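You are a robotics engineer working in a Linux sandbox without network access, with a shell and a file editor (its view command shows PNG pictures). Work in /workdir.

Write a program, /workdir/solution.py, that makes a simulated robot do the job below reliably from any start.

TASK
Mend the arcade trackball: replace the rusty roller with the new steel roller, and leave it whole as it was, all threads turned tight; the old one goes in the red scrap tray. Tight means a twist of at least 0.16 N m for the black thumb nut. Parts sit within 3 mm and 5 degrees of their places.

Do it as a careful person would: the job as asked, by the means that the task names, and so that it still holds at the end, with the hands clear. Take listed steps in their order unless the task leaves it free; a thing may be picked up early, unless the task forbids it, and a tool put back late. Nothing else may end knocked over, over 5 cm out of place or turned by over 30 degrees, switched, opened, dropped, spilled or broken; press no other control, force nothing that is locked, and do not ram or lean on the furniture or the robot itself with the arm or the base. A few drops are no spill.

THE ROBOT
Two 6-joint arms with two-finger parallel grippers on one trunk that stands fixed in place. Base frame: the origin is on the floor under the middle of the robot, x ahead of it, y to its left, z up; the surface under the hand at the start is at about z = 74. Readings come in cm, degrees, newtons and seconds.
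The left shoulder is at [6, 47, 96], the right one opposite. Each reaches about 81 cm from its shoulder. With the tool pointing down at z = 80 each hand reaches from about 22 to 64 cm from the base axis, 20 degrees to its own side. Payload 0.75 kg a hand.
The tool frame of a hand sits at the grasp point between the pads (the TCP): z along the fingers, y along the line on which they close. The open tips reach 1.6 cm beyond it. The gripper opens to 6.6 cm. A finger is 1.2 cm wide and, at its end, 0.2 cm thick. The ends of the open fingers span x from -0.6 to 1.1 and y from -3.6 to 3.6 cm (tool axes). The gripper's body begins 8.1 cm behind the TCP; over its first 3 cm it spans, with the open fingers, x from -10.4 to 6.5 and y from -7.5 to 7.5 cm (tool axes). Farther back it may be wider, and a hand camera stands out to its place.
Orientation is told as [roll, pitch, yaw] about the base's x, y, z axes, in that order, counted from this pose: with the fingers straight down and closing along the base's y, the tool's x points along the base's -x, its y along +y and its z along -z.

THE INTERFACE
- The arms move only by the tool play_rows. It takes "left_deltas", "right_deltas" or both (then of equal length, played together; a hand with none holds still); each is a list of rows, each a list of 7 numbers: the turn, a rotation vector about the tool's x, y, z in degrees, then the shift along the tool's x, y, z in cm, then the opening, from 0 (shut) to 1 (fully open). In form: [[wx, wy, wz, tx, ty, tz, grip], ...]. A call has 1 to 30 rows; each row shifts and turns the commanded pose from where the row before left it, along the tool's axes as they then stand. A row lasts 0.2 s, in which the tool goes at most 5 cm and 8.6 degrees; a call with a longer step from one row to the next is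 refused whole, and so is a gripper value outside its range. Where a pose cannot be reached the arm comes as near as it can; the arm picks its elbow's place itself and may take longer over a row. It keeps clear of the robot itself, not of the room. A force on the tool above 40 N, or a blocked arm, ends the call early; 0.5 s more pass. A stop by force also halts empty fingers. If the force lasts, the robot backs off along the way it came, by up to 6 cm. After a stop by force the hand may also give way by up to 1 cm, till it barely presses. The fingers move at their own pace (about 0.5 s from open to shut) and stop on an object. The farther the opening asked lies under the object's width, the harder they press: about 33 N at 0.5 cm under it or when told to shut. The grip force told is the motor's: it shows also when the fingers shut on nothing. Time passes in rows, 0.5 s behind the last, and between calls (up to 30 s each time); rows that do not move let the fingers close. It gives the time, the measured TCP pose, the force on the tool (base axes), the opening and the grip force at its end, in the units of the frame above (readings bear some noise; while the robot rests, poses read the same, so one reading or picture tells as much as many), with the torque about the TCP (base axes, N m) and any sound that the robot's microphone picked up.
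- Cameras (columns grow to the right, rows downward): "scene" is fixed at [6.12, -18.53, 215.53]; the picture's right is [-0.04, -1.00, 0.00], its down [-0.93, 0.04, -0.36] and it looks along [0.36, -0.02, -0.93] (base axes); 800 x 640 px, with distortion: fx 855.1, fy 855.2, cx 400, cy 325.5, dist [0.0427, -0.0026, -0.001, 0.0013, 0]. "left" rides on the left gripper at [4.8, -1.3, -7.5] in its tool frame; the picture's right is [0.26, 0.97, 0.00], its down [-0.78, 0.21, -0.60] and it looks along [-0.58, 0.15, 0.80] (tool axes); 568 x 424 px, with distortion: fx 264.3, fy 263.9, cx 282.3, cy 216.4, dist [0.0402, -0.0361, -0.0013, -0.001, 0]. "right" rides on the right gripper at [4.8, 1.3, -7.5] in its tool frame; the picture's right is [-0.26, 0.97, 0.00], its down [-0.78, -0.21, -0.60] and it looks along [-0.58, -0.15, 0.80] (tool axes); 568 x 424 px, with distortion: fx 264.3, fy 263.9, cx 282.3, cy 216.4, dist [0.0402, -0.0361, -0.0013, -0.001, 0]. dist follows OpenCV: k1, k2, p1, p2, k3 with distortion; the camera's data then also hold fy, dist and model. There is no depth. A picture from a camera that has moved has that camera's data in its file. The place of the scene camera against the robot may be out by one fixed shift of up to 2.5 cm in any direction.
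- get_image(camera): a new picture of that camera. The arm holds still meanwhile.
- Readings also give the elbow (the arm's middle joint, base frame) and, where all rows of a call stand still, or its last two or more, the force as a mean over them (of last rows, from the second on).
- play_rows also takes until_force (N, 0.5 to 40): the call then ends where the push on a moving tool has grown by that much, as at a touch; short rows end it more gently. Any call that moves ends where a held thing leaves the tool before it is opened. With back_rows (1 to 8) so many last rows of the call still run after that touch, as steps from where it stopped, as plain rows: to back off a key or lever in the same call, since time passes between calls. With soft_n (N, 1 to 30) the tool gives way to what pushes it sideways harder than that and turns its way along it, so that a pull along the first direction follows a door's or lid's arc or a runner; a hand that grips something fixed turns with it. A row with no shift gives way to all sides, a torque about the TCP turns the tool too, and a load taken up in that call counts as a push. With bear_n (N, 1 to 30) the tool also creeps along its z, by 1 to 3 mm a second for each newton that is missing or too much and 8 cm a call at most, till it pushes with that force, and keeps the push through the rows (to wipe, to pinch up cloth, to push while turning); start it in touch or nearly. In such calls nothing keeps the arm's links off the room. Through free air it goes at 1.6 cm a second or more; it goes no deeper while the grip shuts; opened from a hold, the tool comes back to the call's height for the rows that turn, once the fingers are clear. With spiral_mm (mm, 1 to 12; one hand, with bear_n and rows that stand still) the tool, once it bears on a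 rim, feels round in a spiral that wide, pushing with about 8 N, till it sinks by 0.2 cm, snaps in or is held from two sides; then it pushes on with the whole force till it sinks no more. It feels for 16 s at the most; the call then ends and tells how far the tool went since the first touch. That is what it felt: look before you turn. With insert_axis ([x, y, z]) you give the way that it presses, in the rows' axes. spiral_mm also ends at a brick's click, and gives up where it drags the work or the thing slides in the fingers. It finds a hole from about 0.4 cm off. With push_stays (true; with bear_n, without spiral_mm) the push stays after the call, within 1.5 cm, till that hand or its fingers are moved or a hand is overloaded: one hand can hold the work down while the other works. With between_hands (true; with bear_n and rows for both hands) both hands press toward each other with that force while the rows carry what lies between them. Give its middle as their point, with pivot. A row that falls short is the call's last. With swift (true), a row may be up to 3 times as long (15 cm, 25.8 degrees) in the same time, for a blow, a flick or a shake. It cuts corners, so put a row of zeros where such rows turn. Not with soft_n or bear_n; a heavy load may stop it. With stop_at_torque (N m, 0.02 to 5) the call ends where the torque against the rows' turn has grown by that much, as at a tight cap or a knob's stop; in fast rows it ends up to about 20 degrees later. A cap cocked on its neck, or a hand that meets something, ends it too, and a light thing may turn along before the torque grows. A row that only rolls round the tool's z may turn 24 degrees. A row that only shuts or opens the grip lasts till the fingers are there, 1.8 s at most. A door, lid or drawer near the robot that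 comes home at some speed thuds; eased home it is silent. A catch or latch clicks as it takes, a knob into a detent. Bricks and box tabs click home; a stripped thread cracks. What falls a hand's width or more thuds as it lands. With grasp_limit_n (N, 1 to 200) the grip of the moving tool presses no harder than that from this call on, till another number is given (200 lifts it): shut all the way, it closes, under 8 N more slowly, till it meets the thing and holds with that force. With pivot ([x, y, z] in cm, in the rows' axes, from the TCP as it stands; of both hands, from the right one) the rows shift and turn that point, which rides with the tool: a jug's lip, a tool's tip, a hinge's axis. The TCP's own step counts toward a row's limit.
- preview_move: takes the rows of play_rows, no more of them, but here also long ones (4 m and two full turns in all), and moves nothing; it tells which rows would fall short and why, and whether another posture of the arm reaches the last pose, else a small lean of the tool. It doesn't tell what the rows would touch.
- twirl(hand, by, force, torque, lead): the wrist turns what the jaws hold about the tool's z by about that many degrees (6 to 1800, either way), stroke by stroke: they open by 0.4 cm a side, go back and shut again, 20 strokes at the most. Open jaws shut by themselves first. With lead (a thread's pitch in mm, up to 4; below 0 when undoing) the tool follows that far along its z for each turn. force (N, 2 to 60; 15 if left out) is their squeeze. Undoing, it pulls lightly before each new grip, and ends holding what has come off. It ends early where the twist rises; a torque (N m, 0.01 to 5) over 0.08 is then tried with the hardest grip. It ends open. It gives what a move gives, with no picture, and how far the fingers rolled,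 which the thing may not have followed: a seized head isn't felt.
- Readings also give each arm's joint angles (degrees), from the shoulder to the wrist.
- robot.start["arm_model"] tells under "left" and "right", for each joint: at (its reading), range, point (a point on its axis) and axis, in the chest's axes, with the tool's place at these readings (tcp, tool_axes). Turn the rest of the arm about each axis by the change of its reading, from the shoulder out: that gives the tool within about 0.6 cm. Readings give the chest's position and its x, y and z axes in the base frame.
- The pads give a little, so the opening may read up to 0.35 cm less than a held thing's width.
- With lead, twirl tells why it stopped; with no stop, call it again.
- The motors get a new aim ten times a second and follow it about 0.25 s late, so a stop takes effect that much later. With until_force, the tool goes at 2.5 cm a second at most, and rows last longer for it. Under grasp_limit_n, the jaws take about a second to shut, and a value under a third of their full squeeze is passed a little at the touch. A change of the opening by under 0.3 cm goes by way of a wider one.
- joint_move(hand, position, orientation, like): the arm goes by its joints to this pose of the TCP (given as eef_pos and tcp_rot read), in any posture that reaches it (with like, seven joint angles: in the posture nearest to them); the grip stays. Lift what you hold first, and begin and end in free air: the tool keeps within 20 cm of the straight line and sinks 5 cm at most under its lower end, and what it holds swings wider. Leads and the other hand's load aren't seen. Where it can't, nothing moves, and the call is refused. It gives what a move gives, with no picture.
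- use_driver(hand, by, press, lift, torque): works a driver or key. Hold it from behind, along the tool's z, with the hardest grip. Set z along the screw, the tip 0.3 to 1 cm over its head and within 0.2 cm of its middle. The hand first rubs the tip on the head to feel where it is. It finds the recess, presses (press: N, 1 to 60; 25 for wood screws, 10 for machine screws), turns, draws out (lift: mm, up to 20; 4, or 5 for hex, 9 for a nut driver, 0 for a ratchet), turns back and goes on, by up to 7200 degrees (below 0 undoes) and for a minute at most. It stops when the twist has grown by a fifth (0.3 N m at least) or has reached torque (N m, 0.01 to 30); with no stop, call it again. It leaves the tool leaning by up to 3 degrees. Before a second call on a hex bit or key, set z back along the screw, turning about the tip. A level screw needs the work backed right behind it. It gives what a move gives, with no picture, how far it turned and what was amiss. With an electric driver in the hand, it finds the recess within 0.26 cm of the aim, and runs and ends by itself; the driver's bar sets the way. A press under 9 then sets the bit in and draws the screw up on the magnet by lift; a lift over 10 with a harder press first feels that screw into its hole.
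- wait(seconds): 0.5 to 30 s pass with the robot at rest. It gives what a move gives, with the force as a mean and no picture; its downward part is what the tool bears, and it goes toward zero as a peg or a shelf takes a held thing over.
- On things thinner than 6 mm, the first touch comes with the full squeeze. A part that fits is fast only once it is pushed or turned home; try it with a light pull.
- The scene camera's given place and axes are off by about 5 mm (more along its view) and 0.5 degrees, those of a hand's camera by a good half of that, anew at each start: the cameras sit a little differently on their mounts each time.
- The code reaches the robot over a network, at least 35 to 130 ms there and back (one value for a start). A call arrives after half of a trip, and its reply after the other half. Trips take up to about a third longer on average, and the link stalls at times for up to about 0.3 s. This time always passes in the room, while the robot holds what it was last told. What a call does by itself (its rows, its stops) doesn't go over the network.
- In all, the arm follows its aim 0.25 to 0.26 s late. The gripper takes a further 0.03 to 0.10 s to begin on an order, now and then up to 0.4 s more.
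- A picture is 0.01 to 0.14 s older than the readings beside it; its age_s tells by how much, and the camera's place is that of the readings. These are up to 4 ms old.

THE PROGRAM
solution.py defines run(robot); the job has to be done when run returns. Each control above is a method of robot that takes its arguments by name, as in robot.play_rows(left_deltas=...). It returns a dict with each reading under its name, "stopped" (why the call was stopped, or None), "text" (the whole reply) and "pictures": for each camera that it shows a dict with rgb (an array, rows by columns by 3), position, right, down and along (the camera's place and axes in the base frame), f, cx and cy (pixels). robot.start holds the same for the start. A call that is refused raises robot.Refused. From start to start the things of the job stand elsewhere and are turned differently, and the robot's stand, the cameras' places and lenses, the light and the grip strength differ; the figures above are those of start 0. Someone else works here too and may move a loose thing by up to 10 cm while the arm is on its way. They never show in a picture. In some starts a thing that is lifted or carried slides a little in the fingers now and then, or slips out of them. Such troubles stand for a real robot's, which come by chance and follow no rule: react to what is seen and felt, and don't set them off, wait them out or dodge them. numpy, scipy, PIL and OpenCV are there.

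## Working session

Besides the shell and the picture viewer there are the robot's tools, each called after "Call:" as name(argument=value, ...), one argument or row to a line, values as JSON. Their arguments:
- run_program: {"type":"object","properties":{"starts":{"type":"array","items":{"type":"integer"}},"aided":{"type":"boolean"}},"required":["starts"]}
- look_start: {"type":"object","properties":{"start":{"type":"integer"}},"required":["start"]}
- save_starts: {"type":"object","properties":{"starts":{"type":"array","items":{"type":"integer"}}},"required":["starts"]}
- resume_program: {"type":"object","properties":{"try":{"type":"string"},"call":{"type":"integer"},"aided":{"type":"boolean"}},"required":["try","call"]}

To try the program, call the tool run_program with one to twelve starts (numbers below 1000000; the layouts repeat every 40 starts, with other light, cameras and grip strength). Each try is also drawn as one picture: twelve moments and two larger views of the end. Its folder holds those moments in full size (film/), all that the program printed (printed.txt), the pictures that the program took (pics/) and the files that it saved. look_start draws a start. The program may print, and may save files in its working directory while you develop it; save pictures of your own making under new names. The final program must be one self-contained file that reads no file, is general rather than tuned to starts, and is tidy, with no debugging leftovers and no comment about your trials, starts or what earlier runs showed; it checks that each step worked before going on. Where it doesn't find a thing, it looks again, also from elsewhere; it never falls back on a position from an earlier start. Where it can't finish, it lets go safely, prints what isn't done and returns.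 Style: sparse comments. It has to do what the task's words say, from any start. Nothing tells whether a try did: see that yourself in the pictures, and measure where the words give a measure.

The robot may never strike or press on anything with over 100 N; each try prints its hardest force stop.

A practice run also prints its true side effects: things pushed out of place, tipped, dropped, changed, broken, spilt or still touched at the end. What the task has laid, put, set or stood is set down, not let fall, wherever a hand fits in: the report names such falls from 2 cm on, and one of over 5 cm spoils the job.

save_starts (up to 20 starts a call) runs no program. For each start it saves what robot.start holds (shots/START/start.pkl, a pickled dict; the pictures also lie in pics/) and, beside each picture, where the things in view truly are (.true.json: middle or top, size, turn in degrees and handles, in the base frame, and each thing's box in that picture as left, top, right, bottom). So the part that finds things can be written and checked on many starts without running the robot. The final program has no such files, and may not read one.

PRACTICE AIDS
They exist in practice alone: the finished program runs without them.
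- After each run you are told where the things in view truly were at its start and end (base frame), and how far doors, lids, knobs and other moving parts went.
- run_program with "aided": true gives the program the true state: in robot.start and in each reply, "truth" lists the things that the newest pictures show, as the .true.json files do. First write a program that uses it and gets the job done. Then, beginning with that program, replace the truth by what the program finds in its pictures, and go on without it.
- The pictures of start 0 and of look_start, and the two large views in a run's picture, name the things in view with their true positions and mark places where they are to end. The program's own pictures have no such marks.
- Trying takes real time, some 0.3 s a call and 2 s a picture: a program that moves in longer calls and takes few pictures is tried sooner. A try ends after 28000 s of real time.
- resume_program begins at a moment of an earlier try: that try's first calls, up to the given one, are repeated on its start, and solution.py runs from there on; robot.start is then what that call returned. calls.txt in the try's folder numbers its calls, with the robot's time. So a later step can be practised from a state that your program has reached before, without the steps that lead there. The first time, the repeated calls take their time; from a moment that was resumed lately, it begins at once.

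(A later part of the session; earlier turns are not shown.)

```bash
cd /workdir && sed -n 1,388p solution.py
```

```text
"""Replaces the rusty roller of the arcade trackball.

Lengths are in cm, angles in degrees. Poses are 4x4 matrices in the work frame: its origin lies
on the work board under the seated ball, x points to the stud and z up.
"""
import contextlib
import functools
import itertools

import cv2
import numpy as np
from scipy.spatial.transform import Rotation

inv = np.linalg.inv
norm = np.linalg.norm
X, Y, Z = np.eye(3)
HOME = np.eye(4)
FINGERS_DOWN = np.diag([-1.0, 1.0, -1.0])
TABLE_HEIGHT = 74
TRIES = 12


class Stuck(Exception):
    """A step could not be done."""


class Mishap(Stuck):
    """A step went wrong in a way that another try may mend."""


# ---------------------------------------------------------------- geometry

def turn(vector):
    return cv2.Rodrigues(np.radians(np.asarray(vector, float)))[0]


def turn_of(R):
    return Rotation.from_matrix(R).as_rotvec(degrees=True)


def frame(point=(0, 0, 0), R=np.eye(3)):
    T = np.eye(4)
    T[:3, :3], T[:3, 3] = R, point
    return T


def flat(point, yaw=0.0):
    return frame(point, turn(Z * yaw))


def twist(six):
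    return frame(six[3:], turn(six[:3]))


def apply(T, points):
    return np.asarray(points, float) @ T[:3, :3].T + T[:3, 3]


def apply_each(poses, points):
    poses = np.asarray(poses)
    return points @ np.swapaxes(poses[..., :3, :3], -1, -2) + poses[..., None, :3, 3]


def gap(goal, now):
    return np.r_[turn_of(goal[:3, :3] @ now[:3, :3].T), goal[:3, 3] - now[:3, 3]]


def raised(T, height):
    return frame(Z * height) @ T


def unit(vector):
    return vector / max(norm(vector), 1e-9)


def heading(vector):
    return np.degrees(np.arctan2(vector[..., 1], vector[..., 0]))


def wrap(angle):
    return (angle + 180) % 360 - 180


def swing(a, b):
    """The rotation vector that takes direction a to direction b."""
    axis = np.cross(a, b)
    return unit(axis) * np.degrees(np.arctan2(norm(axis), a @ b))


def ramp(value, low, high):
    return np.clip((value - low) / (high - low), 0, 1)


def robust_fit(residuals, x, sigma, scale, steps=3):
    """Reweighted Gauss-Newton with a zero-mean prior on x."""
    for _ in range(steps):
        r = residuals(x)
        J = np.array([(residuals(x + e) - r) / 1e-3 for e in np.eye(len(x)) * 1e-3])
        weight = 1 / (1 + (r / scale) ** 2) ** 2 / max(scale, 1) ** 2
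        x = x - np.linalg.solve(J * weight @ J.T + np.diag(sigma ** -2.0), J @ (weight * r) + x / sigma ** 2)
    return x


class Shape:
    """An axis-aligned box, cylinder or sphere; `rounded` names the axes in which it is round."""

    def __init__(self, colour, centre, half, rounded='', solid=True):
        self.colour, self.solid = colour, solid
        self.centre, self.half = np.array(centre, float), np.array(half, float)
        self.rounded = np.array([axis in rounded for axis in 'xyz'])

    def vertices(self, eye):
        angles = np.linspace(0, 2 * np.pi, 40, endpoint=False)
        circle = np.c_[np.cos(angles), np.sin(angles)]
        if self.rounded.all():
            sight = eye - self.centre
            near = min(self.half[0] / norm(sight), 0.99)
            rim = np.c_[circle * np.sqrt(1 - near ** 2), np.full(len(circle), near)]
            corners = rim @ turn(swing(Z, sight)).T
        elif self.rounded.any():
            corners = np.ones((len(circle), 3))
            corners[:, self.rounded] = circle
            corners = np.r_[corners, -corners]
        else:
            corners = np.array(list(itertools.product((-1, 1), repeat=3)))
        return self.centre + corners * self.half

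    def hides(self, eye, points):
        half = np.maximum(self.half - 0.03, 0.01)
        start, way = (eye - self.centre) / half, (points - eye) / half + 1e-9
        ends = np.sort([(-1 - start) / way, (1 - start) / way], axis=0)
        enter, leave = np.maximum(ends[0].max(1), 0), np.minimum(ends[1].min(1), 1)
        if self.rounded.any():
            start, way = start[self.rounded], way[:, self.rounded]
            a, b = (way ** 2).sum(1), way @ start
            root = np.sqrt(np.maximum(b ** 2 - a * (start @ start - 1), 0))
            enter, leave = np.maximum(enter, (-b - root) / a), np.minimum(leave, (-b + root) / a)
        return enter < leave

    def surface(self, spacing=1.0):
        counts = (2 * self.half / spacing).astype(int) + 2
        grid = np.array(list(itertools.product(*[np.linspace(-1, 1, count) for count in counts])))
        grid = grid[np.abs(grid).max(1) == 1]
        grid[:, self.rounded] /= np.maximum(norm(grid[:, self.rounded], axis=1, keepdims=True), 1)
        return self.centre + grid * self.half

    def distance(self, points):
        """Signed distance of points from the surface."""
        local = points - self.centre
        beyond = (np.abs(local) - self.half)[:, ~self.rounded]
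        if self.rounded.any():
            beyond = np.c_[beyond, norm(local[:, self.rounded], axis=1) - self.half[self.rounded][0]]
        return norm(np.maximum(beyond, 0), axis=1) + np.minimum(beyond.max(1), 0)


def box(colour, xs, ys, zs, solid=True):
    limits = np.array([xs, ys, zs], float)
    return Shape(colour, limits.mean(1), np.abs(limits[:, 1] - limits[:, 0]) / 2, solid=solid)


def walls(xs, ys, top):
    return [*[box(None, (x, x + inward), ys, (0, top)) for x, inward in zip(xs, (0.3, -0.3))],
            *[box(None, xs, (y, y + inward), (0, top)) for y, inward in zip(ys, (0.3, -0.3))]]


def post(colour, x, y, radius, zs, solid=True):
    return Shape(colour, (x, y, np.mean(zs)), (radius, radius, (zs[1] - zs[0]) / 2), 'xy', solid)


def shaft(colour, radius, xs):
    return Shape(colour, (np.mean(xs), 0, 0), ((xs[1] - xs[0]) / 2, radius, radius), 'yz')


# ---------------------------------------------------------------- the hand and the things

FULL_OPENING, FULL_GRIP = 6.6, 200
PINCH = np.array([0.3, 0, 1.25])
# Corners of the finger on the tool's +y side, with y counted from its pad.
TIP_FRONT, TIP_BACK = np.array([0.872, 0.012, 1.629]), np.array([-0.079, 0.003, 1.61])
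TIP_OUTER = np.array([0.872, 0.246, 1.629])
ROOT_BACK, ROOT_OUTER = np.array([-2.489, 0.672, -5.0]), np.array([1.918, 2.412, -3.5])
FINGER = np.array([TIP_FRONT, TIP_BACK, TIP_OUTER, ROOT_OUTER, (-3.1, 0.8, -6.5), (1.9, 0.5, -3.5),
                   (2, 4.5, -6), (-3.1, 4.5, -6.5)])
KNUCKLE = np.array([(x, y, z) for x, z in ((1.9, -3.4), (2.6, -3.9), (3.0, -4.8), (2.6, -7.5), (-1, -7.5))
                    for y in (0.45, 2.9)] + [(1.5, 4.5, -7.5)])
FINGER_SKIN = np.array([(x, y, 1.62 - 5.12 * share) for share in (0, 0.1, 0.2, 0.3, 0.42, 0.55, 0.7, 0.85, 1, 1.15, 1.3)
                        for y, front in ((0, 1.5), (0.12 + 1.1 * share, 1.3), (0.24 + 2.17 * share, 1.05))
                        for x in np.linspace(-0.08 - 1.92 * share, 0.87 + front * share, int(2.5 + 4 * share))])
HAND_BODY = np.array([*itertools.product((-3.3, 0, 3.3), np.linspace(-8, 8, 9), (-7.6, -11)),
                      *itertools.product((-11, -8.5, -6), (-3, 0, 3), (-9.5, -15)),
                      *itertools.product((5, 7), (-3, -1, 1, 3), (-6.6, -9.5))])
CAMERA_MOUNT = {'left': twist([-31.163, -23.965, 72.438, 4.82, -1.28, -7.46]),
                'right': twist([-25.679, -33.357, 100.808, 4.82, 1.28, -7.36])}
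# How far a fit may turn a thing about x, y, z and shift it along them.
SLIDING = (0.01, 0.01, 3, 0.5, 0.5, 0.001)
TUMBLING = (3, 3, 6, 0.5, 0.5, 0.3)
PINCHED = (0.5, 3, 0.5, 0.4, 0.08, 0.04)


def hand_points(opening):
    finger = FINGER_SKIN + Y * opening / 2
    return np.vstack([finger, finger * [1, -1, 1], HAND_BODY])


def hand_axes(yaw, pitch=0.0):
    """Tool axes; a positive pitch swings the fingers out along `yaw`."""
    return turn(Z * yaw) @ turn(Y * -pitch) @ FINGERS_DOWN


def hand_at(point, R, local=PINCH):
    """The tool pose with axes R that has the tool's point `local` at `point`."""
    return frame(np.asarray(point, float) - R @ local, R)


def spins(axis, angles):
    return np.array([frame(R=turn(axis * angle)) for angle in sorted(angles, key=abs)])


def circle(radius, z, count=12):
    return [turn(Z * 360 * k / count) @ X * radius + Z * z for k in range(count)]


def border(xs, ys, z):
    corners = np.array([(xs[0], ys[0], z), (xs[1], ys[0], z), (xs[1], ys[1], z), (xs[0], ys[1], z)], float)
    return np.linspace(corners, np.roll(corners, 1, axis=0), 5, endpoint=False).reshape(-1, 3)


class Thing:
    """Something on the bench, described in its own frame.

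    resting: its pose on level ground; perches: how much higher it may be caught on something;
    deck: the height at which it bears other things; freedom: how it can be displaced;
    signs: colours expected at points, by which it is spotted;
    grasps: tool poses that hold it, each with a penalty; spins: turns that leave it the same;
    errand: the poses from and to which it is being moved.
    """
    pose = deck = None
    errand = ()
    resting = HOME
    freedom = SLIDING
    yaws = perches = (0,)
    spins = HOME[None]

    def surface(self, spacing=1.0):
        return np.vstack([shape.surface(spacing) for shape in self.shapes])

    def shun(self, hold):
        """Puts a penalty on the grasps that pinch where this hold does."""
        self.grasps = [(tool, penalty + 20 * (norm(apply(hold @ tool, PINCH) - PINCH) < 0.3))
                       for tool, penalty in self.grasps]

    def distance_from(self, pose):
        """How far it sticks out of the space that it would fill at a pose."""
        return max(shape.distance(apply(inv(pose) @ self.pose, shape.surface())).max() for shape in self.shapes)


class Board(Thing):
    name = 'work board'
    thickness = 0.8
    shapes = [box('blue', (-15, 15), (-40, 40), (-thickness, 0))]
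    signs = [('blue', border((-14.3, 14.3), (-39.3, 39.3), 0)), ('not blue', border((-16, 16), (-41, 41), 0))]
    yaws = range(-90, 90)


class Tray(Thing):
    name = 'scrap tray'
    deck = 0.4
    shapes = [box('red', (-4.98, 4.98), (-5.98, 5.98), (0, 2.45), solid=False), *walls((-5, 5), (-6, 6), 2.5)]
    signs = [('red', border((-4.3, 4.3), (-5.3, 5.3), 2.3)), ('not red', border((-6, 6), (-7, 7), 1.5))]
    yaws = range(-90, 90, 10)


class Ring(Thing):
    name = 'ball rest'
    seat = flat((0, 0, 3.1))
    shapes = [post('dark', 0, 0, 2.05, (0, 0.8))]
    signs = [('dark', circle(1.78, 0.5)), ('not dark', circle(0.7, 0.4)), ('blue', circle(2.9, 0.4))]


class Housing(Thing):
    name = 'housing'
    deck = 0.4
    ball_seat, cover_seat = flat((0, 0, 4.8)), flat((0, 0, 6.5))
    roller_seats = flat((-2.5, -1.5, 2.3), -90), flat((1.5, 2.5, 2.3))
    forks = [box(None, *apply(seat, [(x - 0.2, -y, -1.9), (x + 0.2, y, z)]).T) for seat in roller_seats
             for x, y, z in ((-2.8, 0.45, 0.4), (-2.25, 1.1, 0.7), (2.25, 1.1, 0.7), (3.5, 0.45, 0.4))]
    shapes = [box('black', (-5.5, 7.2), (-5.5, 5.5), (0.4, 3.8), solid=False), *walls((-5.5, 7.2), (-5.5, 5.5), 3.8),
              post(None, 5.6, 0, 0.7, (0.4, 6.2)), post(None, 5.6, 0, 0.3, (6.2, 7.1)), *forks,
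              post(None, 1.75, -1.75, 0.7, (0.4, 3)),
              *[post(None, x, y, 0.35, (0, 4.6)) for x in (-4.85, 6.55) for y in (-4.85, 4.85)]]
    signs = [('dark', border((-5.35, 7.05), (-5.35, 5.35), 3.3)), ('dark', [(5.6, 0, 5)]),
             ('not dark', border((-6.5, 8.2), (-6.5, 6.5), 3.3))]
    yaws = range(-88, 89, 4)
    width, opening = 0.3, 1.6
    grasps = [(hand_at((-5.35, 0, 3.2), hand_axes(yaw, pitch)), 0) for yaw in (-90, 90) for pitch in range(-20, 21, 4)]


class Cover(Thing):
    name = 'cover'
    deck, freedom = 0, TUMBLING
    nut_seat = flat((5.6, 0, 0.7))
    bars = [box('orange', (-0.95, 2.55), (3.75 * side, 4.65 * side), (0, 1.48)) for side in (-1, 1)]
    shapes = [box('cream', (-5.5, 7.2), (-5.5, 5.5), (-2.7, 0)), *bars]
    signs = [*[('orange', [(x, y, 3.8) for x in (-0.6, 0.8, 2.2)]) for y in (-4.2, 4.2)],
             ('cream', border((-5, 6.7), (-5, 5), 2.7)), ('not cream', circle(1.9, 2.7))]
    resting, perches = flat((0, 0, 2.7)), (0, 1.8, 3.6)
    yaws = range(-88, 89, 4)
    width, opening = 0.9, 2.4
    grasps = [(hand_at((0.8, y, 0.65), hand_axes(yaw, pitch)), 0)
              for y in (-4.2, 4.2) for yaw in (0, 180) for pitch in range(-30, 31, 2)]


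class Ball(Thing):
    name = 'ball'
    freedom = TUMBLING
    shapes = [Shape('yellowish', (0, 0, 0), [2.86] * 3, 'xyz')]
    signs = [('yellow', circle(2.3, 2.86)), ('not yellow', circle(4, 2.86))]
    resting, perches = flat((0, 0, 2.86)), (0, 1.8)
    width, opening = 5.6, FULL_OPENING
    grasps = [(hand_at((0, 0, 0), hand_axes(0, pitch), PINCH - Z * 0.3), 0) for pitch in range(0, 45, 2)]
    spins = spins(Z, range(0, 360, 10))


class Nut(Thing):
    name = 'thumb nut'
    freedom = TUMBLING
    shapes = [post(None, 0, 0, 1.27, (-0.7, 0.68)), post('grey', 0, 0, 1.278, (0.69, 0.7), solid=False),
              post('dark', 0, 0, 0.32, (0.69, 0.7), solid=False)]
    signs = [('grey', circle(0.85, 1.3)), ('not grey', circle(2.5, 1.3))] * 2
    resting = flat((0, 0, 0.7))
    width, opening = 2.45, 3.6
    grasps = [(hand_at((0, 0, 0.1), hand_axes(0, pitch)), 0) for pitch in range(0, 37)]
    spins = spins(Z, range(0, 360, 4))


class Roller(Thing):
    """Its x axis points to the toothed wheel, which the hand's camera should face."""
    freedom = TUMBLING
    resting, perches = frame((0, 0, 0.88), turn(Y * -5.2)), (0, 1.1, 2.3)
    yaws = range(0, 360, 8)
    width, opening = 1.3, 2.2
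    grasps = [(hand_at((x, 0, 0), hand_axes(yaw, pitch), PINCH - Z * deeper), 8 * abs(x) - 10 * deeper + 8 - yaw / 30)
              for x in np.arange(-1.5, 1.1, 0.5) for yaw in (0, 180)
              for pitch in range(-35, 36, 5) for deeper in (0, 0.2)]
    wheel = shaft('dark', 1.17, (2.83, 3.03))
    spins = spins(X, range(-36, 37, 3))

    def __init__(self, name, colour):
        self.name = name
        self.shapes = [shaft(colour, 0.68, (-2, 2)), shaft('steel', 0.5, (-2.5, -2)), shaft(None, 0.5, (2, 2.5)),
                       self.wheel]
        self.grasps = [(tool, penalty) for tool, penalty in self.grasps
                       if self.wheel.distance(apply(tool, hand_points(self.width))).min() > 0.25]
        self.signs = [*[(colour, [(x * side, 0, 1) for x in np.linspace(0, 1.8, 5)]) for side in (-1, 1)],
                      *[('dark', [(2.92, y * side, 1.2) for y in (0.55, 0.8)]) for side in (-1, 1)],
                      ('not ' + colour, [(x, y, 0.8) for x in (-1, 0, 1, 2, 3.8) for y in (-1.5, 1.5)] + [(4, 0, 0.8)]),
                      ('not dark', [(x, y, 0.8) for x in (1, 2, 3.8) for y in (-1.7, 1.7)] + [(4.2, 0, 0.8)])]


TRACKBALL_SIGNS = [('yellow', circle(1.2, 7.2)), ('grey', [(5.6, 0, 7.8) + point for point in circle(0.7, 0)]),
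                   ('orange', [(x, y, 7.6) for x in (-0.3, 0.8, 1.9) for y in (-4.2, 4.2)]),
                   ('cream', [(x, y, 6.5) for x in (-4.3, 6.2) for y in (-3.8, 3.8)])]


# ---------------------------------------------------------------- pictures

BOARD_TINT = (-0.42, -0.27)
# Soft colour classes of a = log(R/G), b = log(G/B) and v = log brightness against the board's.
COLOURS = {
    'blue': lambda a, b, v: ramp(-a - b, 0.3, 0.5),
    'yellow': lambda a, b, v: ramp(b - a, 0.4, 0.7),
    'yellowish': lambda a, b, v: 1.5 * ramp(b, -0.2, 1) * ramp(v, -1.2, -0.6),
    'orange': lambda a, b, v: ramp(np.minimum(a, b), 0.33, 0.45),
    'red': lambda a, b, v: ramp(a - b, 0.3, 0.55),
    'cream': lambda a, b, v: ramp(-abs(a + b - 0.1), -0.42, -0.09) * ramp(v, -0.8, -0.4),
    'wood': lambda a, b, v: ramp(a + b, 0.17, 0.27) * ramp(-a - b, -0.8, -0.6) * ramp(v, -0.9, -0.6),
    'ground': lambda *tones: COLOURS['blue'](*tones) + COLOURS['wood'](*tones),
    'steel': lambda a, b, v: ramp(a + b, -0.5, -0.25) * ramp(-a - b, -0.27, -0.1) * ramp(v, -0.9, -0.5),
    'grey': lambda a, b, v: ramp(-abs(a + b + 0.07), -0.4, -0.2) * ramp(-v, -0.35, 0.45),
    'dark': lambda a, b, v: np.maximum(0.1 - v, 0),
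    'black': lambda a, b, v: np.maximum(ramp(-v, 0.2, 1.1), ramp(-v, 0.05, 0.35) * (1 - COLOURS['ground'](a, b, v))),
}
COLOURS['rust'] = COLOURS['orange']
# Metal mirrors what is around it, so any edge may be its outline.
SHINY = ['steel', 'rust', 'grey']


class View:
```

```bash
cd /workdir && head -5 runs/051_start317/calls.txt | cut -c1-300; wc -l runs/051_start317/calls.txt; ls runs/051_start317/pics/*.png | xargs -n1 basename | sort -V | tr '\n' ' '
```

```text
1 3.5 s play_rows
2 6.7 s play_rows
3 6.8 s get_image
4 8.1 s play_rows
5 12.7 s play_rows
1486 runs/051_start317/calls.txt
000_left.png 000_right.png 000_scene.png 004_scene.png 009_right.png 013_right.png 017_right.png 021_right.png 025_right.png 029_right.png 033_right.png 036_right.png 040_right.png 046_left.png 049_left.png 053_left.png 057_left.png 061_left.png 065_left.png 069_left.png 073_left.png 076_left.png 080_left.png 083_left.png 087_left.png 092_right.png 096_right.png 099_right.png 103_right.png 106_right.png 110_right.png 113_right.png 117_right.png 122_right.png 164_right.png 172_right.png 217_right.png 225_right.png 271_right.png 276_right.png 318_right.png 324_right.png 364_right.png 367_right.png 374_right.png 394_right.png 400_right.png 403_right.png 412_right.png 421_right.png 424_right.png 427_right.png 430_right.png 433_right.png 436_right.png 443_right.png 451_right.png 462_right.png 479_left.png 482_left.png 485_left.png 488_left.png 493_right.png 496_right.png 499_right.png 503_right.png 513_right.png 521_right.png 536_right.png 539_right.png 542_right.png 546_left.png 551_right.png 554_right.png 557_right.png 560_right.png 563_right.png 566_right.png 569_right.png 576_right.png 585_right.png 596_right.png 604_right.png 607_right.png 610_right.png 615_left.png 622_left.png 636_left.png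 639_left.png 642_left.png 646_left.png 649_left.png 652_left.png 655_left.png 658_left.png 661_left.png 665_left.png 668_left.png 671_left.png 674_left.png 678_left.png 681_left.png 684_left.png 688_left.png 694_left.png 699_left.png 702_left.png 705_left.png 708_left.png 711_left.png 715_left.png 719_left.png 722_left.png 725_left.png 728_left.png 731_left.png 734_left.png 737_left.png 741_left.png 747_left.png 756_left.png 763_left.png 771_left.png 774_left.png 777_left.png 780_left.png 783_left.png 786_left.png 789_left.png 792_left.png 796_left.png 799_left.png 802_left.png 805_left.png 808_left.png 812_right.png 815_right.png 818_right.png 821_right.png 824_right.png 827_right.png 832_right.png 838_right.png 846_right.png 851_right.png 862_right.png 865_right.png 868_right.png 872_left.png 877_right.png 880_right.png 883_right.png 886_right.png 889_right.png 892_right.png 899_right.png 907_right.png 918_right.png 933_right.png 936_right.png 939_right.png 943_left.png 947_right.png 950_right.png 953_right.png 956_right.png 960_right.png 968_right.png 981_right.png 989_right.png 1000_right.png 1003_right.png 1006_right.png 1009_right.png 1012_right.png 1017_right.png 1027_right.png 1038_right.png 1063_right.png 1067_right.png 1073_right.png 1081_right.png 1122_right.png 1128_right.png 1166_right.png 1171_right.png 1209_right.png 1218_right.png 1253_right.png 1259_right.png 1300_right.png 1305_right.png 1343_right.png 1350_right.png 1403_right.png 1408_right.png 1428_right.png 1431_right.png 1434_right.png 1438_right.png 1445_right.png 1464_right.png 1467_right.png 1470_right.png 1473_right.png 1479_right.png 1493_right.png 1496_right.png 1499_right.png 1502_right.png 1507_right.png 1518_right.png 1521_right.png 1524_right.png 1528_right.png 1534_right.png 1551_right.png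 1554_right.png 1557_right.png 
```

```bash
cd /workdir && python3 - <<'E'
import glob,cv2,os,numpy as np
fs=sorted(glob.glob('/workdir/runs/051_start317/pics/*left.png'),key=lambda f:int(os.path.basename(f).split('_')[0]))
sel=[622,636,639,646,649,658,668,671,674,678,681,684,688,694,699,702,708,711,715,719,722,731,737,741,747,756,763,771,777,792]
ims=[]
for f in fs:
    n=int(os.path.basename(f).split('_')[0])
    if n in sel:
        im=cv2.resize(cv2.imread(f),(340,254),interpolation=cv2.INTER_AREA); cv2.putText(im,os.path.basename(f),(3,14),0,.5,(255,0,255)); ims.append(im)
cv2.imwrite('/workdir/pics/m317.png',np.vstack([np.hstack(ims[i:i+6]) for i in range(0,30,6)]))
E
```

```text
(no output)
```

View /workdir/pics/m317.png

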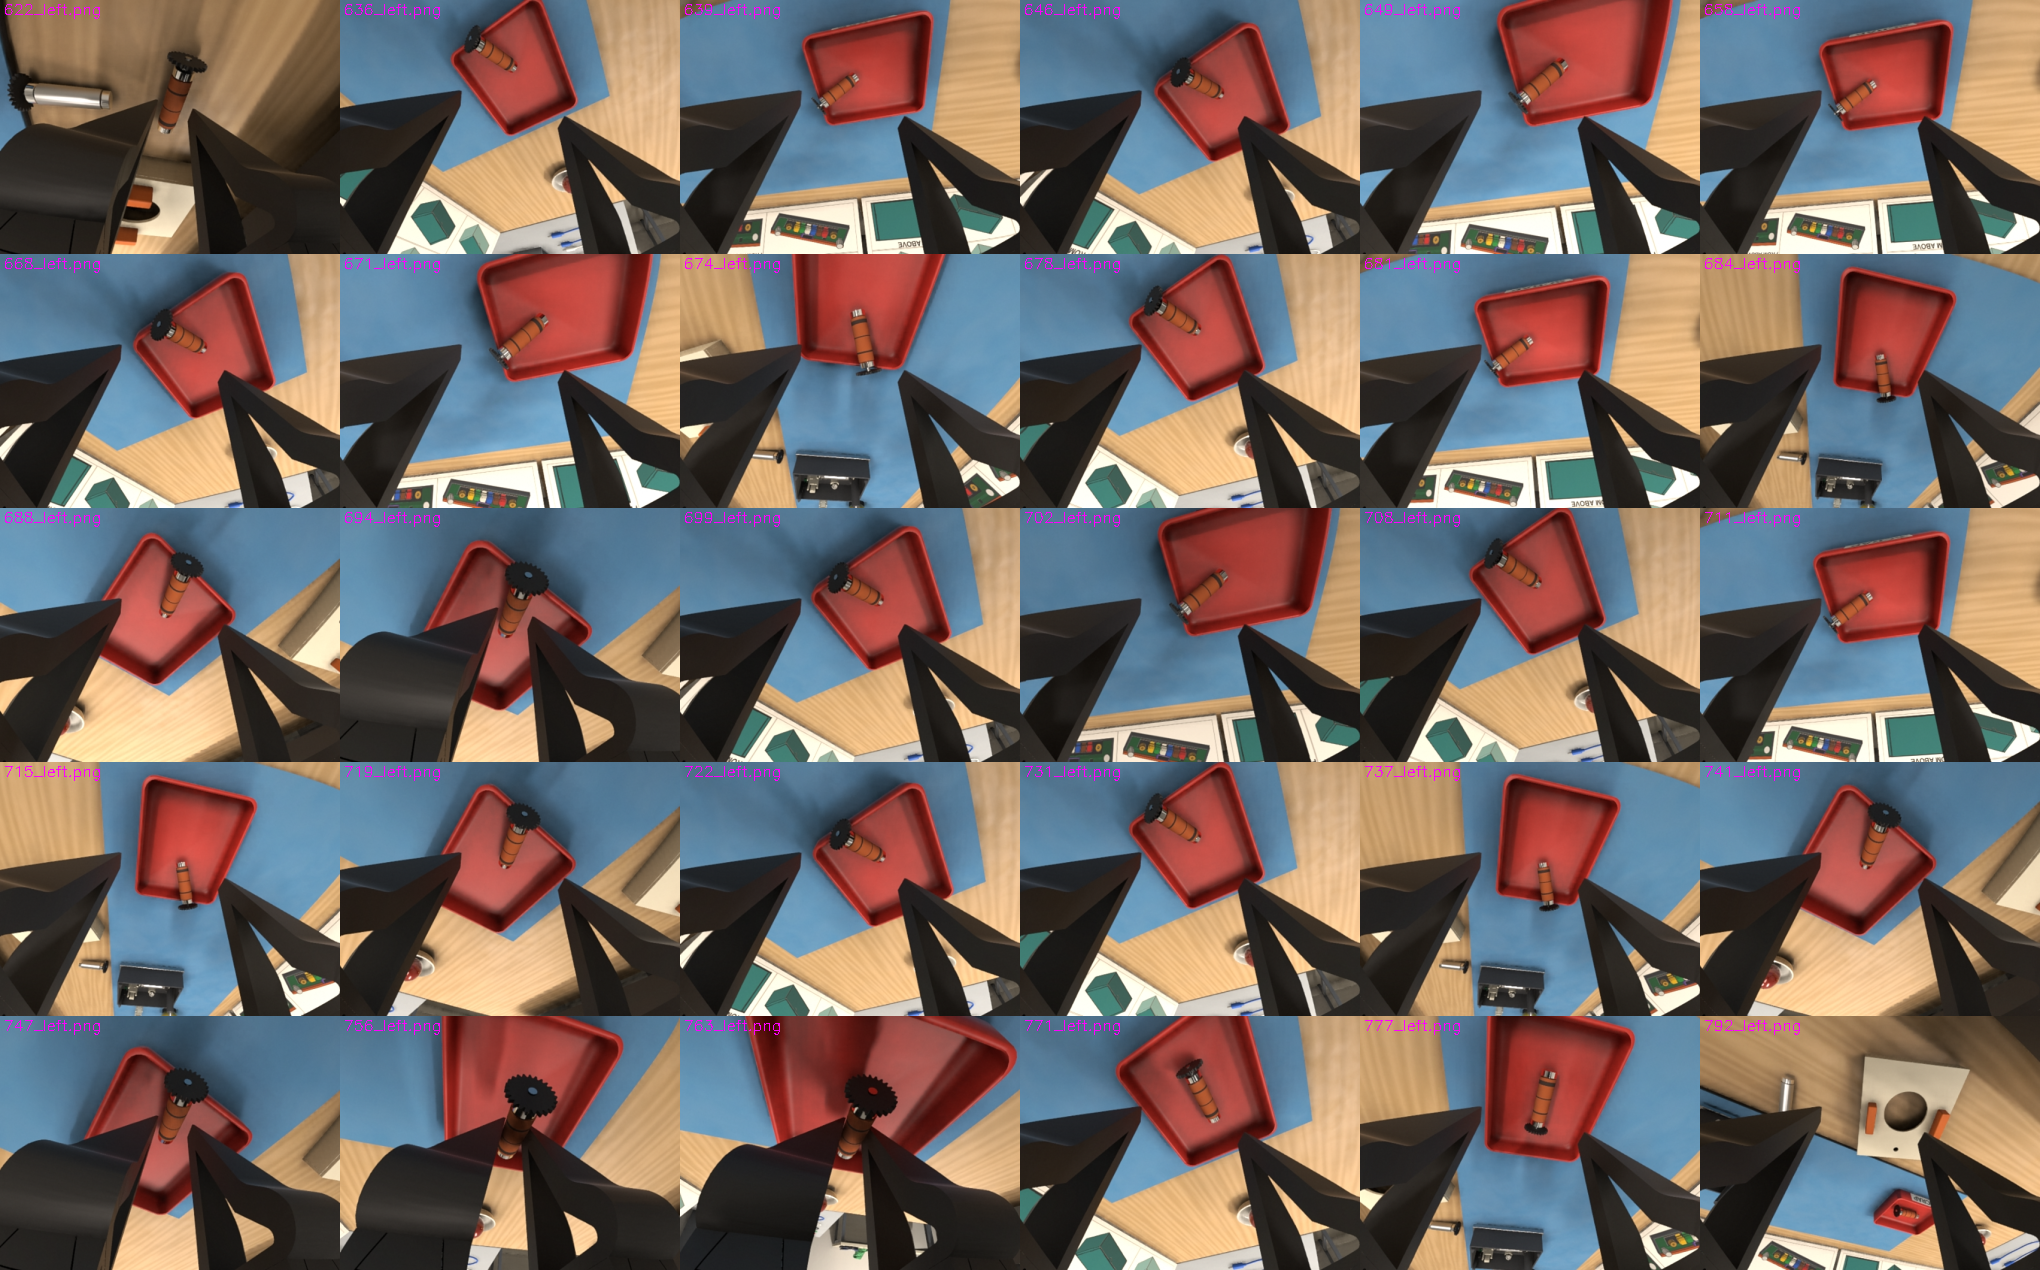

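Call:
run_program(
  starts=[295,296,297,298,299,300,301,304],
)

```text
start 295: the program ran to its end; ended at 1971 s after 1233 calls; force stops 0; side effects: none; picture: runs/052_start295/film.png
truly, at the start (base frame, cm): new steel roller middle [35.4, -0.8, 74.9], turned 37.0 degrees; large yellow ball middle [46.0, -4.0, 79.6], turned -90.0 degrees; cream trackball cover middle [46.8, -4.0, 80.7], turned -90.0 degrees; black thumb nut middle [51.6, -4.0, 82.0], turned -90.0 degrees; red scrap tray top [47.5, 27.0, 75.2], turned -90.0 degrees; arcade trackball housing middle [46.9, -4.0, 78.3], turned -90.0 degrees; blue work board middle [53.5, -4.0, 75.4], turned -90.0 degrees; red scrap tray middle [47.5, 27.0, 76.0], turned -90.0 degrees
truly, at the end (base frame, cm): large yellow ball middle [46.0, -4.0, 79.6], turned -87.0 degrees; cream trackball cover middle [46.8, -4.1, 80.7], turned -91.0 degrees; black thumb nut middle [51.6, -4.1, 82.0], turned -36.0 degrees; rusty roller middle [47.5, 26.7, 76.1], turned -90.0 degrees; red scrap tray top [47.5, 27.0, 75.2], turned -90.0 degrees; red trackball ball middle [47.1, 48.4, 76.4], turned -2.0 degrees; small white dish middle [47.1, 48.4, 75.0], turned -2.0 degrees; red scrap tray middle [47.5, 27.0, 76.0], turned -90.0 degrees
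Done: find the parts
Done: take off the thumb nut
Done: take off the cover
Done: take out the ball
Done: put the rusty roller in the scrap tray
Done: seat the new roller
Done: seat the ball
Done: seat the cover
The twist on the thumb nut reads 0.44 N m.
The twist on the thumb nut reads 0.46 N m.
Done: screw the thumb nut tight
Done: slide the trackball back to its place

start 296: the program ran to its end; ended at 1851 s after 1192 calls; force stops 0; side effects: none; picture: runs/052_start296/film.png
truly, at the start (base frame, cm): new steel roller middle [50.5, -14.1, 75.7], turned 37.0 degrees; large yellow ball middle [46.0, -4.0, 79.6], turned -90.0 degrees; cream trackball cover middle [46.8, -4.0, 80.7], turned -90.0 degrees; black thumb nut middle [51.6, -4.0, 82.0], turned -90.0 degrees; red scrap tray top [47.5, 27.0, 75.2], turned -90.0 degrees; arcade trackball housing middle [46.9, -4.0, 78.3], turned -90.0 degrees; blue work board middle [53.5, -4.0, 75.4], turned -90.0 degrees; red scrap tray middle [47.5, 27.0, 76.0], turned -90.0 degrees
truly, at the end (base frame, cm): steel roller middle [48.0, -1.5, 77.1], turned -1.0 degrees; large yellow ball middle [46.1, -4.0, 79.6], turned -87.0 degrees; cream trackball cover middle [47.0, -4.1, 80.7], turned -91.0 degrees; black thumb nut middle [51.7, -4.1, 82.0], turned -45.0 degrees; rusty roller middle [47.6, 26.7, 76.1], turned -90.0 degrees; red scrap tray top [47.5, 27.0, 75.2], turned -90.0 degrees; red trackball ball middle [44.0, 50.5, 76.4], turned -5.0 degrees; small white dish middle [44.0, 50.5, 75.0], turned -5.0 degrees; red scrap tray middle [47.5, 27.0, 76.0], turned -90.0 degrees
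Done: find the parts
Done: take off the thumb nut
Done: take off the cover
Done: take out the ball
Done: put the rusty roller in the scrap tray
Done: seat the new roller
Done: seat the ball
Done: seat the cover
The twist on the thumb nut reads 0.32 N m.
The twist on the thumb nut reads 0.44 N m.
Done: screw the thumb nut tight
Done: slide the trackball back to its place

start 297: the program ran to its end; ended at 2213 s after 1370 calls; force stops 0; side effects: none; picture: runs/052_start297/film.png
truly, at the start (base frame, cm): new steel roller middle [56.5, -18.6, 75.7], turned 110.0 degrees; large yellow ball middle [46.0, -4.0, 79.6], turned -90.0 degrees; cream trackball cover middle [46.8, -4.0, 80.7], turned -90.0 degrees; black thumb nut middle [51.6, -4.0, 82.0], turned -90.0 degrees; red scrap tray top [47.5, 27.0, 75.2], turned -90.0 degrees; arcade trackball housing middle [46.9, -4.0, 78.3], turned -90.0 degrees; blue work board middle [53.5, -4.0, 75.4], turned -90.0 degrees; red scrap tray middle [47.5, 27.0, 76.0], turned -90.0 degrees; red trackball ball middle [49.9, 45.1, 76.4], turned 1.0 degrees
truly, at the end (base frame, cm): large yellow ball middle [45.9, -4.1, 79.6], turned 21.0 degrees; cream trackball cover middle [46.8, -4.2, 80.7], turned -90.0 degrees; black thumb nut middle [51.6, -4.1, 82.0], turned -29.0 degrees; rusty roller middle [47.4, 26.6, 76.1], turned -91.0 degrees; red scrap tray top [47.5, 27.0, 75.2], turned -90.0 degrees; red trackball ball middle [49.9, 45.1, 76.4], turned 1.0 degrees; red scrap tray middle [47.5, 27.0, 76.0], turned -90.0 degrees; small white dish middle [49.9, 45.1, 75.0], turned 1.0 degrees
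Done: find the parts
Done: take off the thumb nut
Done: take off the cover
Done: take out the ball
Done: put the rusty roller in the scrap tray
Done: seat the new roller
Done: seat the ball
Done: seat the cover
The twist on the thumb nut reads 0.28 N m.
The twist on the thumb nut reads 0.36 N m.
Done: screw the thumb nut tight
Done: slide the trackball back to its place

start 298: the program ran to its end; ended at 1777 s after 1134 calls; force stops 0; side effects: none; picture: runs/052_start298/film.png
truly, at the start (base frame, cm): new steel roller middle [39.1, -23.7, 75.5], turned 177.0 degrees; steel roller middle [47.8, -6.5, 77.1], turned 0.0 degrees; large yellow ball middle [46.0, -9.0, 79.6], turned -90.0 degrees; cream trackball cover middle [46.8, -9.0, 80.7], turned -90.0 degrees; black thumb nut middle [51.6, -9.0, 82.0], turned -90.0 degrees; red scrap tray top [47.5, 22.0, 75.2], turned -90.0 degrees; red scrap tray middle [47.5, 22.0, 76.0], turned -90.0 degrees; arcade trackball housing middle [46.9, -9.0, 78.3], turned -90.0 degrees; blue work board middle [53.5, -9.0, 75.4], turned -90.0 degrees; red trackball ball middle [43.7, 41.1, 76.4], turned 1.0 degrees; small white dish middle [43.7, 41.1, 75.0], turned 1.0 degrees
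truly, at the end (base frame, cm): new steel roller middle [43.4, -10.9, 77.1], turned -90.0 degrees; steel roller middle [47.8, -6.5, 77.1], turned 0.0 degrees; large yellow ball middle [45.9, -9.0, 79.6], turned -122.0 degrees; cream trackball cover middle [46.8, -9.1, 80.7], turned -91.0 degrees; black thumb nut middle [51.6, -9.1, 82.0], turned -123.0 degrees; rusty roller middle [47.5, 21.6, 76.1], turned -90.0 degrees; red scrap tray top [47.5, 22.0, 75.2], turned -90.0 degrees; red trackball ball middle [43.7, 41.1, 76.4], turned 1.0 degrees; small white dish middle [43.7, 41.1, 75.0], turned 1.0 degrees; red scrap tray middle [47.5, 22.0, 76.0], turned -90.0 degrees
Done: find the parts
Done: take off the thumb nut
Done: take off the cover
Done: take out the ball
Done: put the rusty roller in the scrap tray
Done: seat the new roller
Done: seat the ball
Done: seat the cover
The twist on the thumb nut reads 0.36 N m.
The twist on the thumb nut reads 0.39 N m.
Done: screw the thumb nut tight
Done: slide the trackball back to its place

start 299: the program ran to its end; ended at 2050 s after 1261 calls; force stops 0; side effects: none; picture: runs/052_start299/film.png
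truly, at the start (base frame, cm): new steel roller middle [42.8, -26.5, 75.7], turned -153.0 degrees; large yellow ball middle [46.0, -4.0, 79.6], turned -90.0 degrees; cream trackball cover middle [46.8, -4.0, 80.7], turned -90.0 degrees; black thumb nut middle [51.6, -4.0, 82.0], turned -90.0 degrees; red scrap tray top [47.5, 27.0, 75.2], turned -90.0 degrees; arcade trackball housing middle [46.9, -4.0, 78.3], turned -90.0 degrees; red scrap tray middle [47.5, 27.0, 76.0], turned -90.0 degrees; blue work board middle [53.5, -4.0, 75.4], turned -90.0 degrees; red trackball ball middle [42.2, 45.7, 76.4], turned -26.0 degrees; small white dish middle [42.2, 45.7, 75.0], turned -26.0 degrees
truly, at the end (base frame, cm): large yellow ball middle [46.0, -3.9, 79.6], turned -88.0 degrees; cream trackball cover middle [46.9, -3.8, 80.7], turned -90.0 degrees; black thumb nut middle [51.6, -3.8, 82.0], turned -60.0 degrees; rusty roller middle [47.5, 26.6, 76.1], turned -90.0 degrees; red scrap tray top [47.5, 27.0, 75.2], turned -90.0 degrees; red trackball ball middle [42.2, 45.7, 76.4], turned -26.0 degrees; small white dish middle [42.2, 45.7, 75.0], turned -26.0 degrees; red scrap tray middle [47.5, 27.0, 76.0], turned -90.0 degrees
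Done: find the parts
Done: take off the thumb nut
Done: take off the cover
Done: take out the ball
Done: put the rusty roller in the scrap tray
Done: seat the new roller
Done: seat the ball
Done: seat the cover
The twist on the thumb nut reads 0.37 N m.
The twist on the thumb nut reads 0.39 N m.
Done: screw the thumb nut tight
Done: slide the trackball back to its place

start 300: the program ran to its end; ended at 2342 s after 1494 calls; force stops 0; side effects: none; picture: runs/052_start300/film.png
truly, at the start (base frame, cm): new steel roller middle [53.1, -20.7, 76.1], turned 136.0 degrees; large yellow ball middle [46.0, -4.0, 79.6], turned -90.0 degrees; cream trackball cover middle [46.8, -4.0, 80.7], turned -90.0 degrees; black thumb nut middle [51.6, -4.0, 82.0], turned -90.0 degrees; red scrap tray top [47.5, 27.0, 75.2], turned -90.0 degrees; arcade trackball housing middle [46.9, -4.0, 78.3], turned -90.0 degrees; blue work board middle [53.5, -4.0, 75.4], turned -90.0 degrees; red scrap tray middle [47.5, 27.0, 76.0], turned -90.0 degrees
truly, at the end (base frame, cm): steel roller middle [47.9, -1.8, 77.1], turned 0.0 degrees; large yellow ball middle [46.0, -4.3, 79.6], turned -98.0 degrees; cream trackball cover middle [46.9, -4.3, 80.7], turned -90.0 degrees; black thumb nut middle [51.6, -4.4, 82.0], turned -93.0 degrees; rusty roller middle [47.1, 26.6, 76.1], turned -92.0 degrees; red scrap tray top [47.5, 27.0, 75.2], turned -90.0 degrees; red trackball ball middle [47.4, 45.3, 76.4], turned 14.0 degrees; small white dish middle [47.4, 45.3, 75.0], turned 14.0 degrees; red scrap tray middle [47.5, 27.0, 76.0], turned -90.0 degrees
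Done: find the parts
Done: take off the thumb nut
Done: take off the cover
Done: take out the ball
Done: put the rusty roller in the scrap tray
Done: seat the new roller
Done: seat the ball
Done: seat the cover
The twist on the thumb nut reads 0.36 N m.
The twist on the thumb nut reads 0.32 N m.
Done: screw the thumb nut tight
Done: slide the trackball back to its place

start 301: the program ran to its end; ended at 2261 s after 1408 calls; force stops 0; side effects: none; picture: runs/052_start301/film.png
truly, at the start (base frame, cm): new steel roller middle [54.0, -16.0, 75.7], turned -18.0 degrees; large yellow ball middle [46.0, -4.0, 79.6], turned -90.0 degrees; cream trackball cover middle [46.8, -4.0, 80.7], turned -90.0 degrees; black thumb nut middle [51.6, -4.0, 82.0], turned -90.0 degrees; red scrap tray top [47.5, 27.0, 75.2], turned -90.0 degrees; red scrap tray middle [47.5, 27.0, 76.0], turned -90.0 degrees; arcade trackball housing middle [46.9, -4.0, 78.3], turned -90.0 degrees; blue work board middle [53.5, -4.0, 75.4], turned -90.0 degrees; red trackball ball middle [42.8, 53.1, 76.4], turned -34.0 degrees; small white dish middle [42.8, 53.1, 75.0], turned -34.0 degrees
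truly, at the end (base frame, cm): large yellow ball middle [46.1, -4.1, 79.6], turned -90.0 degrees; cream trackball cover middle [46.9, -4.1, 80.7], turned -89.0 degrees; black thumb nut middle [51.7, -4.1, 82.0], turned -1.0 degrees; rusty roller middle [47.5, 26.6, 76.1], turned -90.0 degrees; red scrap tray top [47.5, 27.0, 75.2], turned -90.0 degrees; red trackball ball middle [42.8, 53.1, 76.4], turned -34.0 degrees; small white dish middle [42.8, 53.1, 75.0], turned -34.0 degrees; red scrap tray middle [47.5, 27.0, 76.0], turned -90.0 degrees
Done: find the parts
Done: take off the thumb nut
Done: take off the cover
Done: take out the ball
Done: put the rusty roller in the scrap tray
Done: seat the new roller
Done: seat the ball
Done: seat the cover
The twist on the thumb nut reads 0.36 N m.
The twist on the thumb nut reads 0.41 N m.
Done: screw the thumb nut tight
Done: slide the trackball back to its place

start 304: the program ran to its end; ended at 1883 s after 1166 calls; force stops 0; side effects: none; picture: runs/052_start304/film.png
truly, at the start (base frame, cm): new steel roller middle [48.7, -25.2, 75.7], turned 0.0 degrees; large yellow ball middle [51.0, -14.0, 79.6], turned -90.0 degrees; cream trackball cover middle [51.8, -14.0, 80.7], turned -90.0 degrees; black thumb nut middle [56.6, -14.0, 82.0], turned -90.0 degrees; red scrap tray top [52.5, 17.0, 75.2], turned -90.0 degrees; arcade trackball housing middle [51.9, -14.0, 78.3], turned -90.0 degrees; red scrap tray middle [52.5, 17.0, 76.0], turned -90.0 degrees; blue work board middle [58.5, -14.0, 75.4], turned -90.0 degrees; red trackball ball middle [52.2, 38.6, 76.4], turned -13.0 degrees; small white dish middle [52.2, 38.6, 75.0], turned -13.0 degrees
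truly, at the end (base frame, cm): steel roller middle [53.0, -11.5, 77.1], turned -1.0 degrees; large yellow ball middle [51.1, -14.0, 79.6], turned -94.0 degrees; cream trackball cover middle [51.9, -14.1, 80.7], turned -91.0 degrees; black thumb nut middle [56.7, -14.1, 82.0], turned -72.0 degrees; rusty roller middle [52.6, 16.6, 76.1], turned -90.0 degrees; red scrap tray top [52.5, 17.0, 75.2], turned -90.0 degrees; red trackball ball middle [52.2, 38.6, 76.4], turned -13.0 degrees; small white dish middle [52.2, 38.6, 75.0], turned -13.0 degrees; red scrap tray middle [52.5, 17.0, 76.0], turned -90.0 degrees
Done: find the parts
Done: take off the thumb nut
Done: take off the cover
Done: take out the ball
Done: put the rusty roller in the scrap tray
Done: seat the new roller
Done: seat the ball
Done: seat the cover
The twist on the thumb nut reads 0.38 N m.
The twist on the thumb nut reads 0.28 N m.
Done: screw the thumb nut tight
Done: slide the trackball back to its place
```

```bash
cd /workdir && python3 dev/last_open.py 052_start
```

```text
(no output)
```

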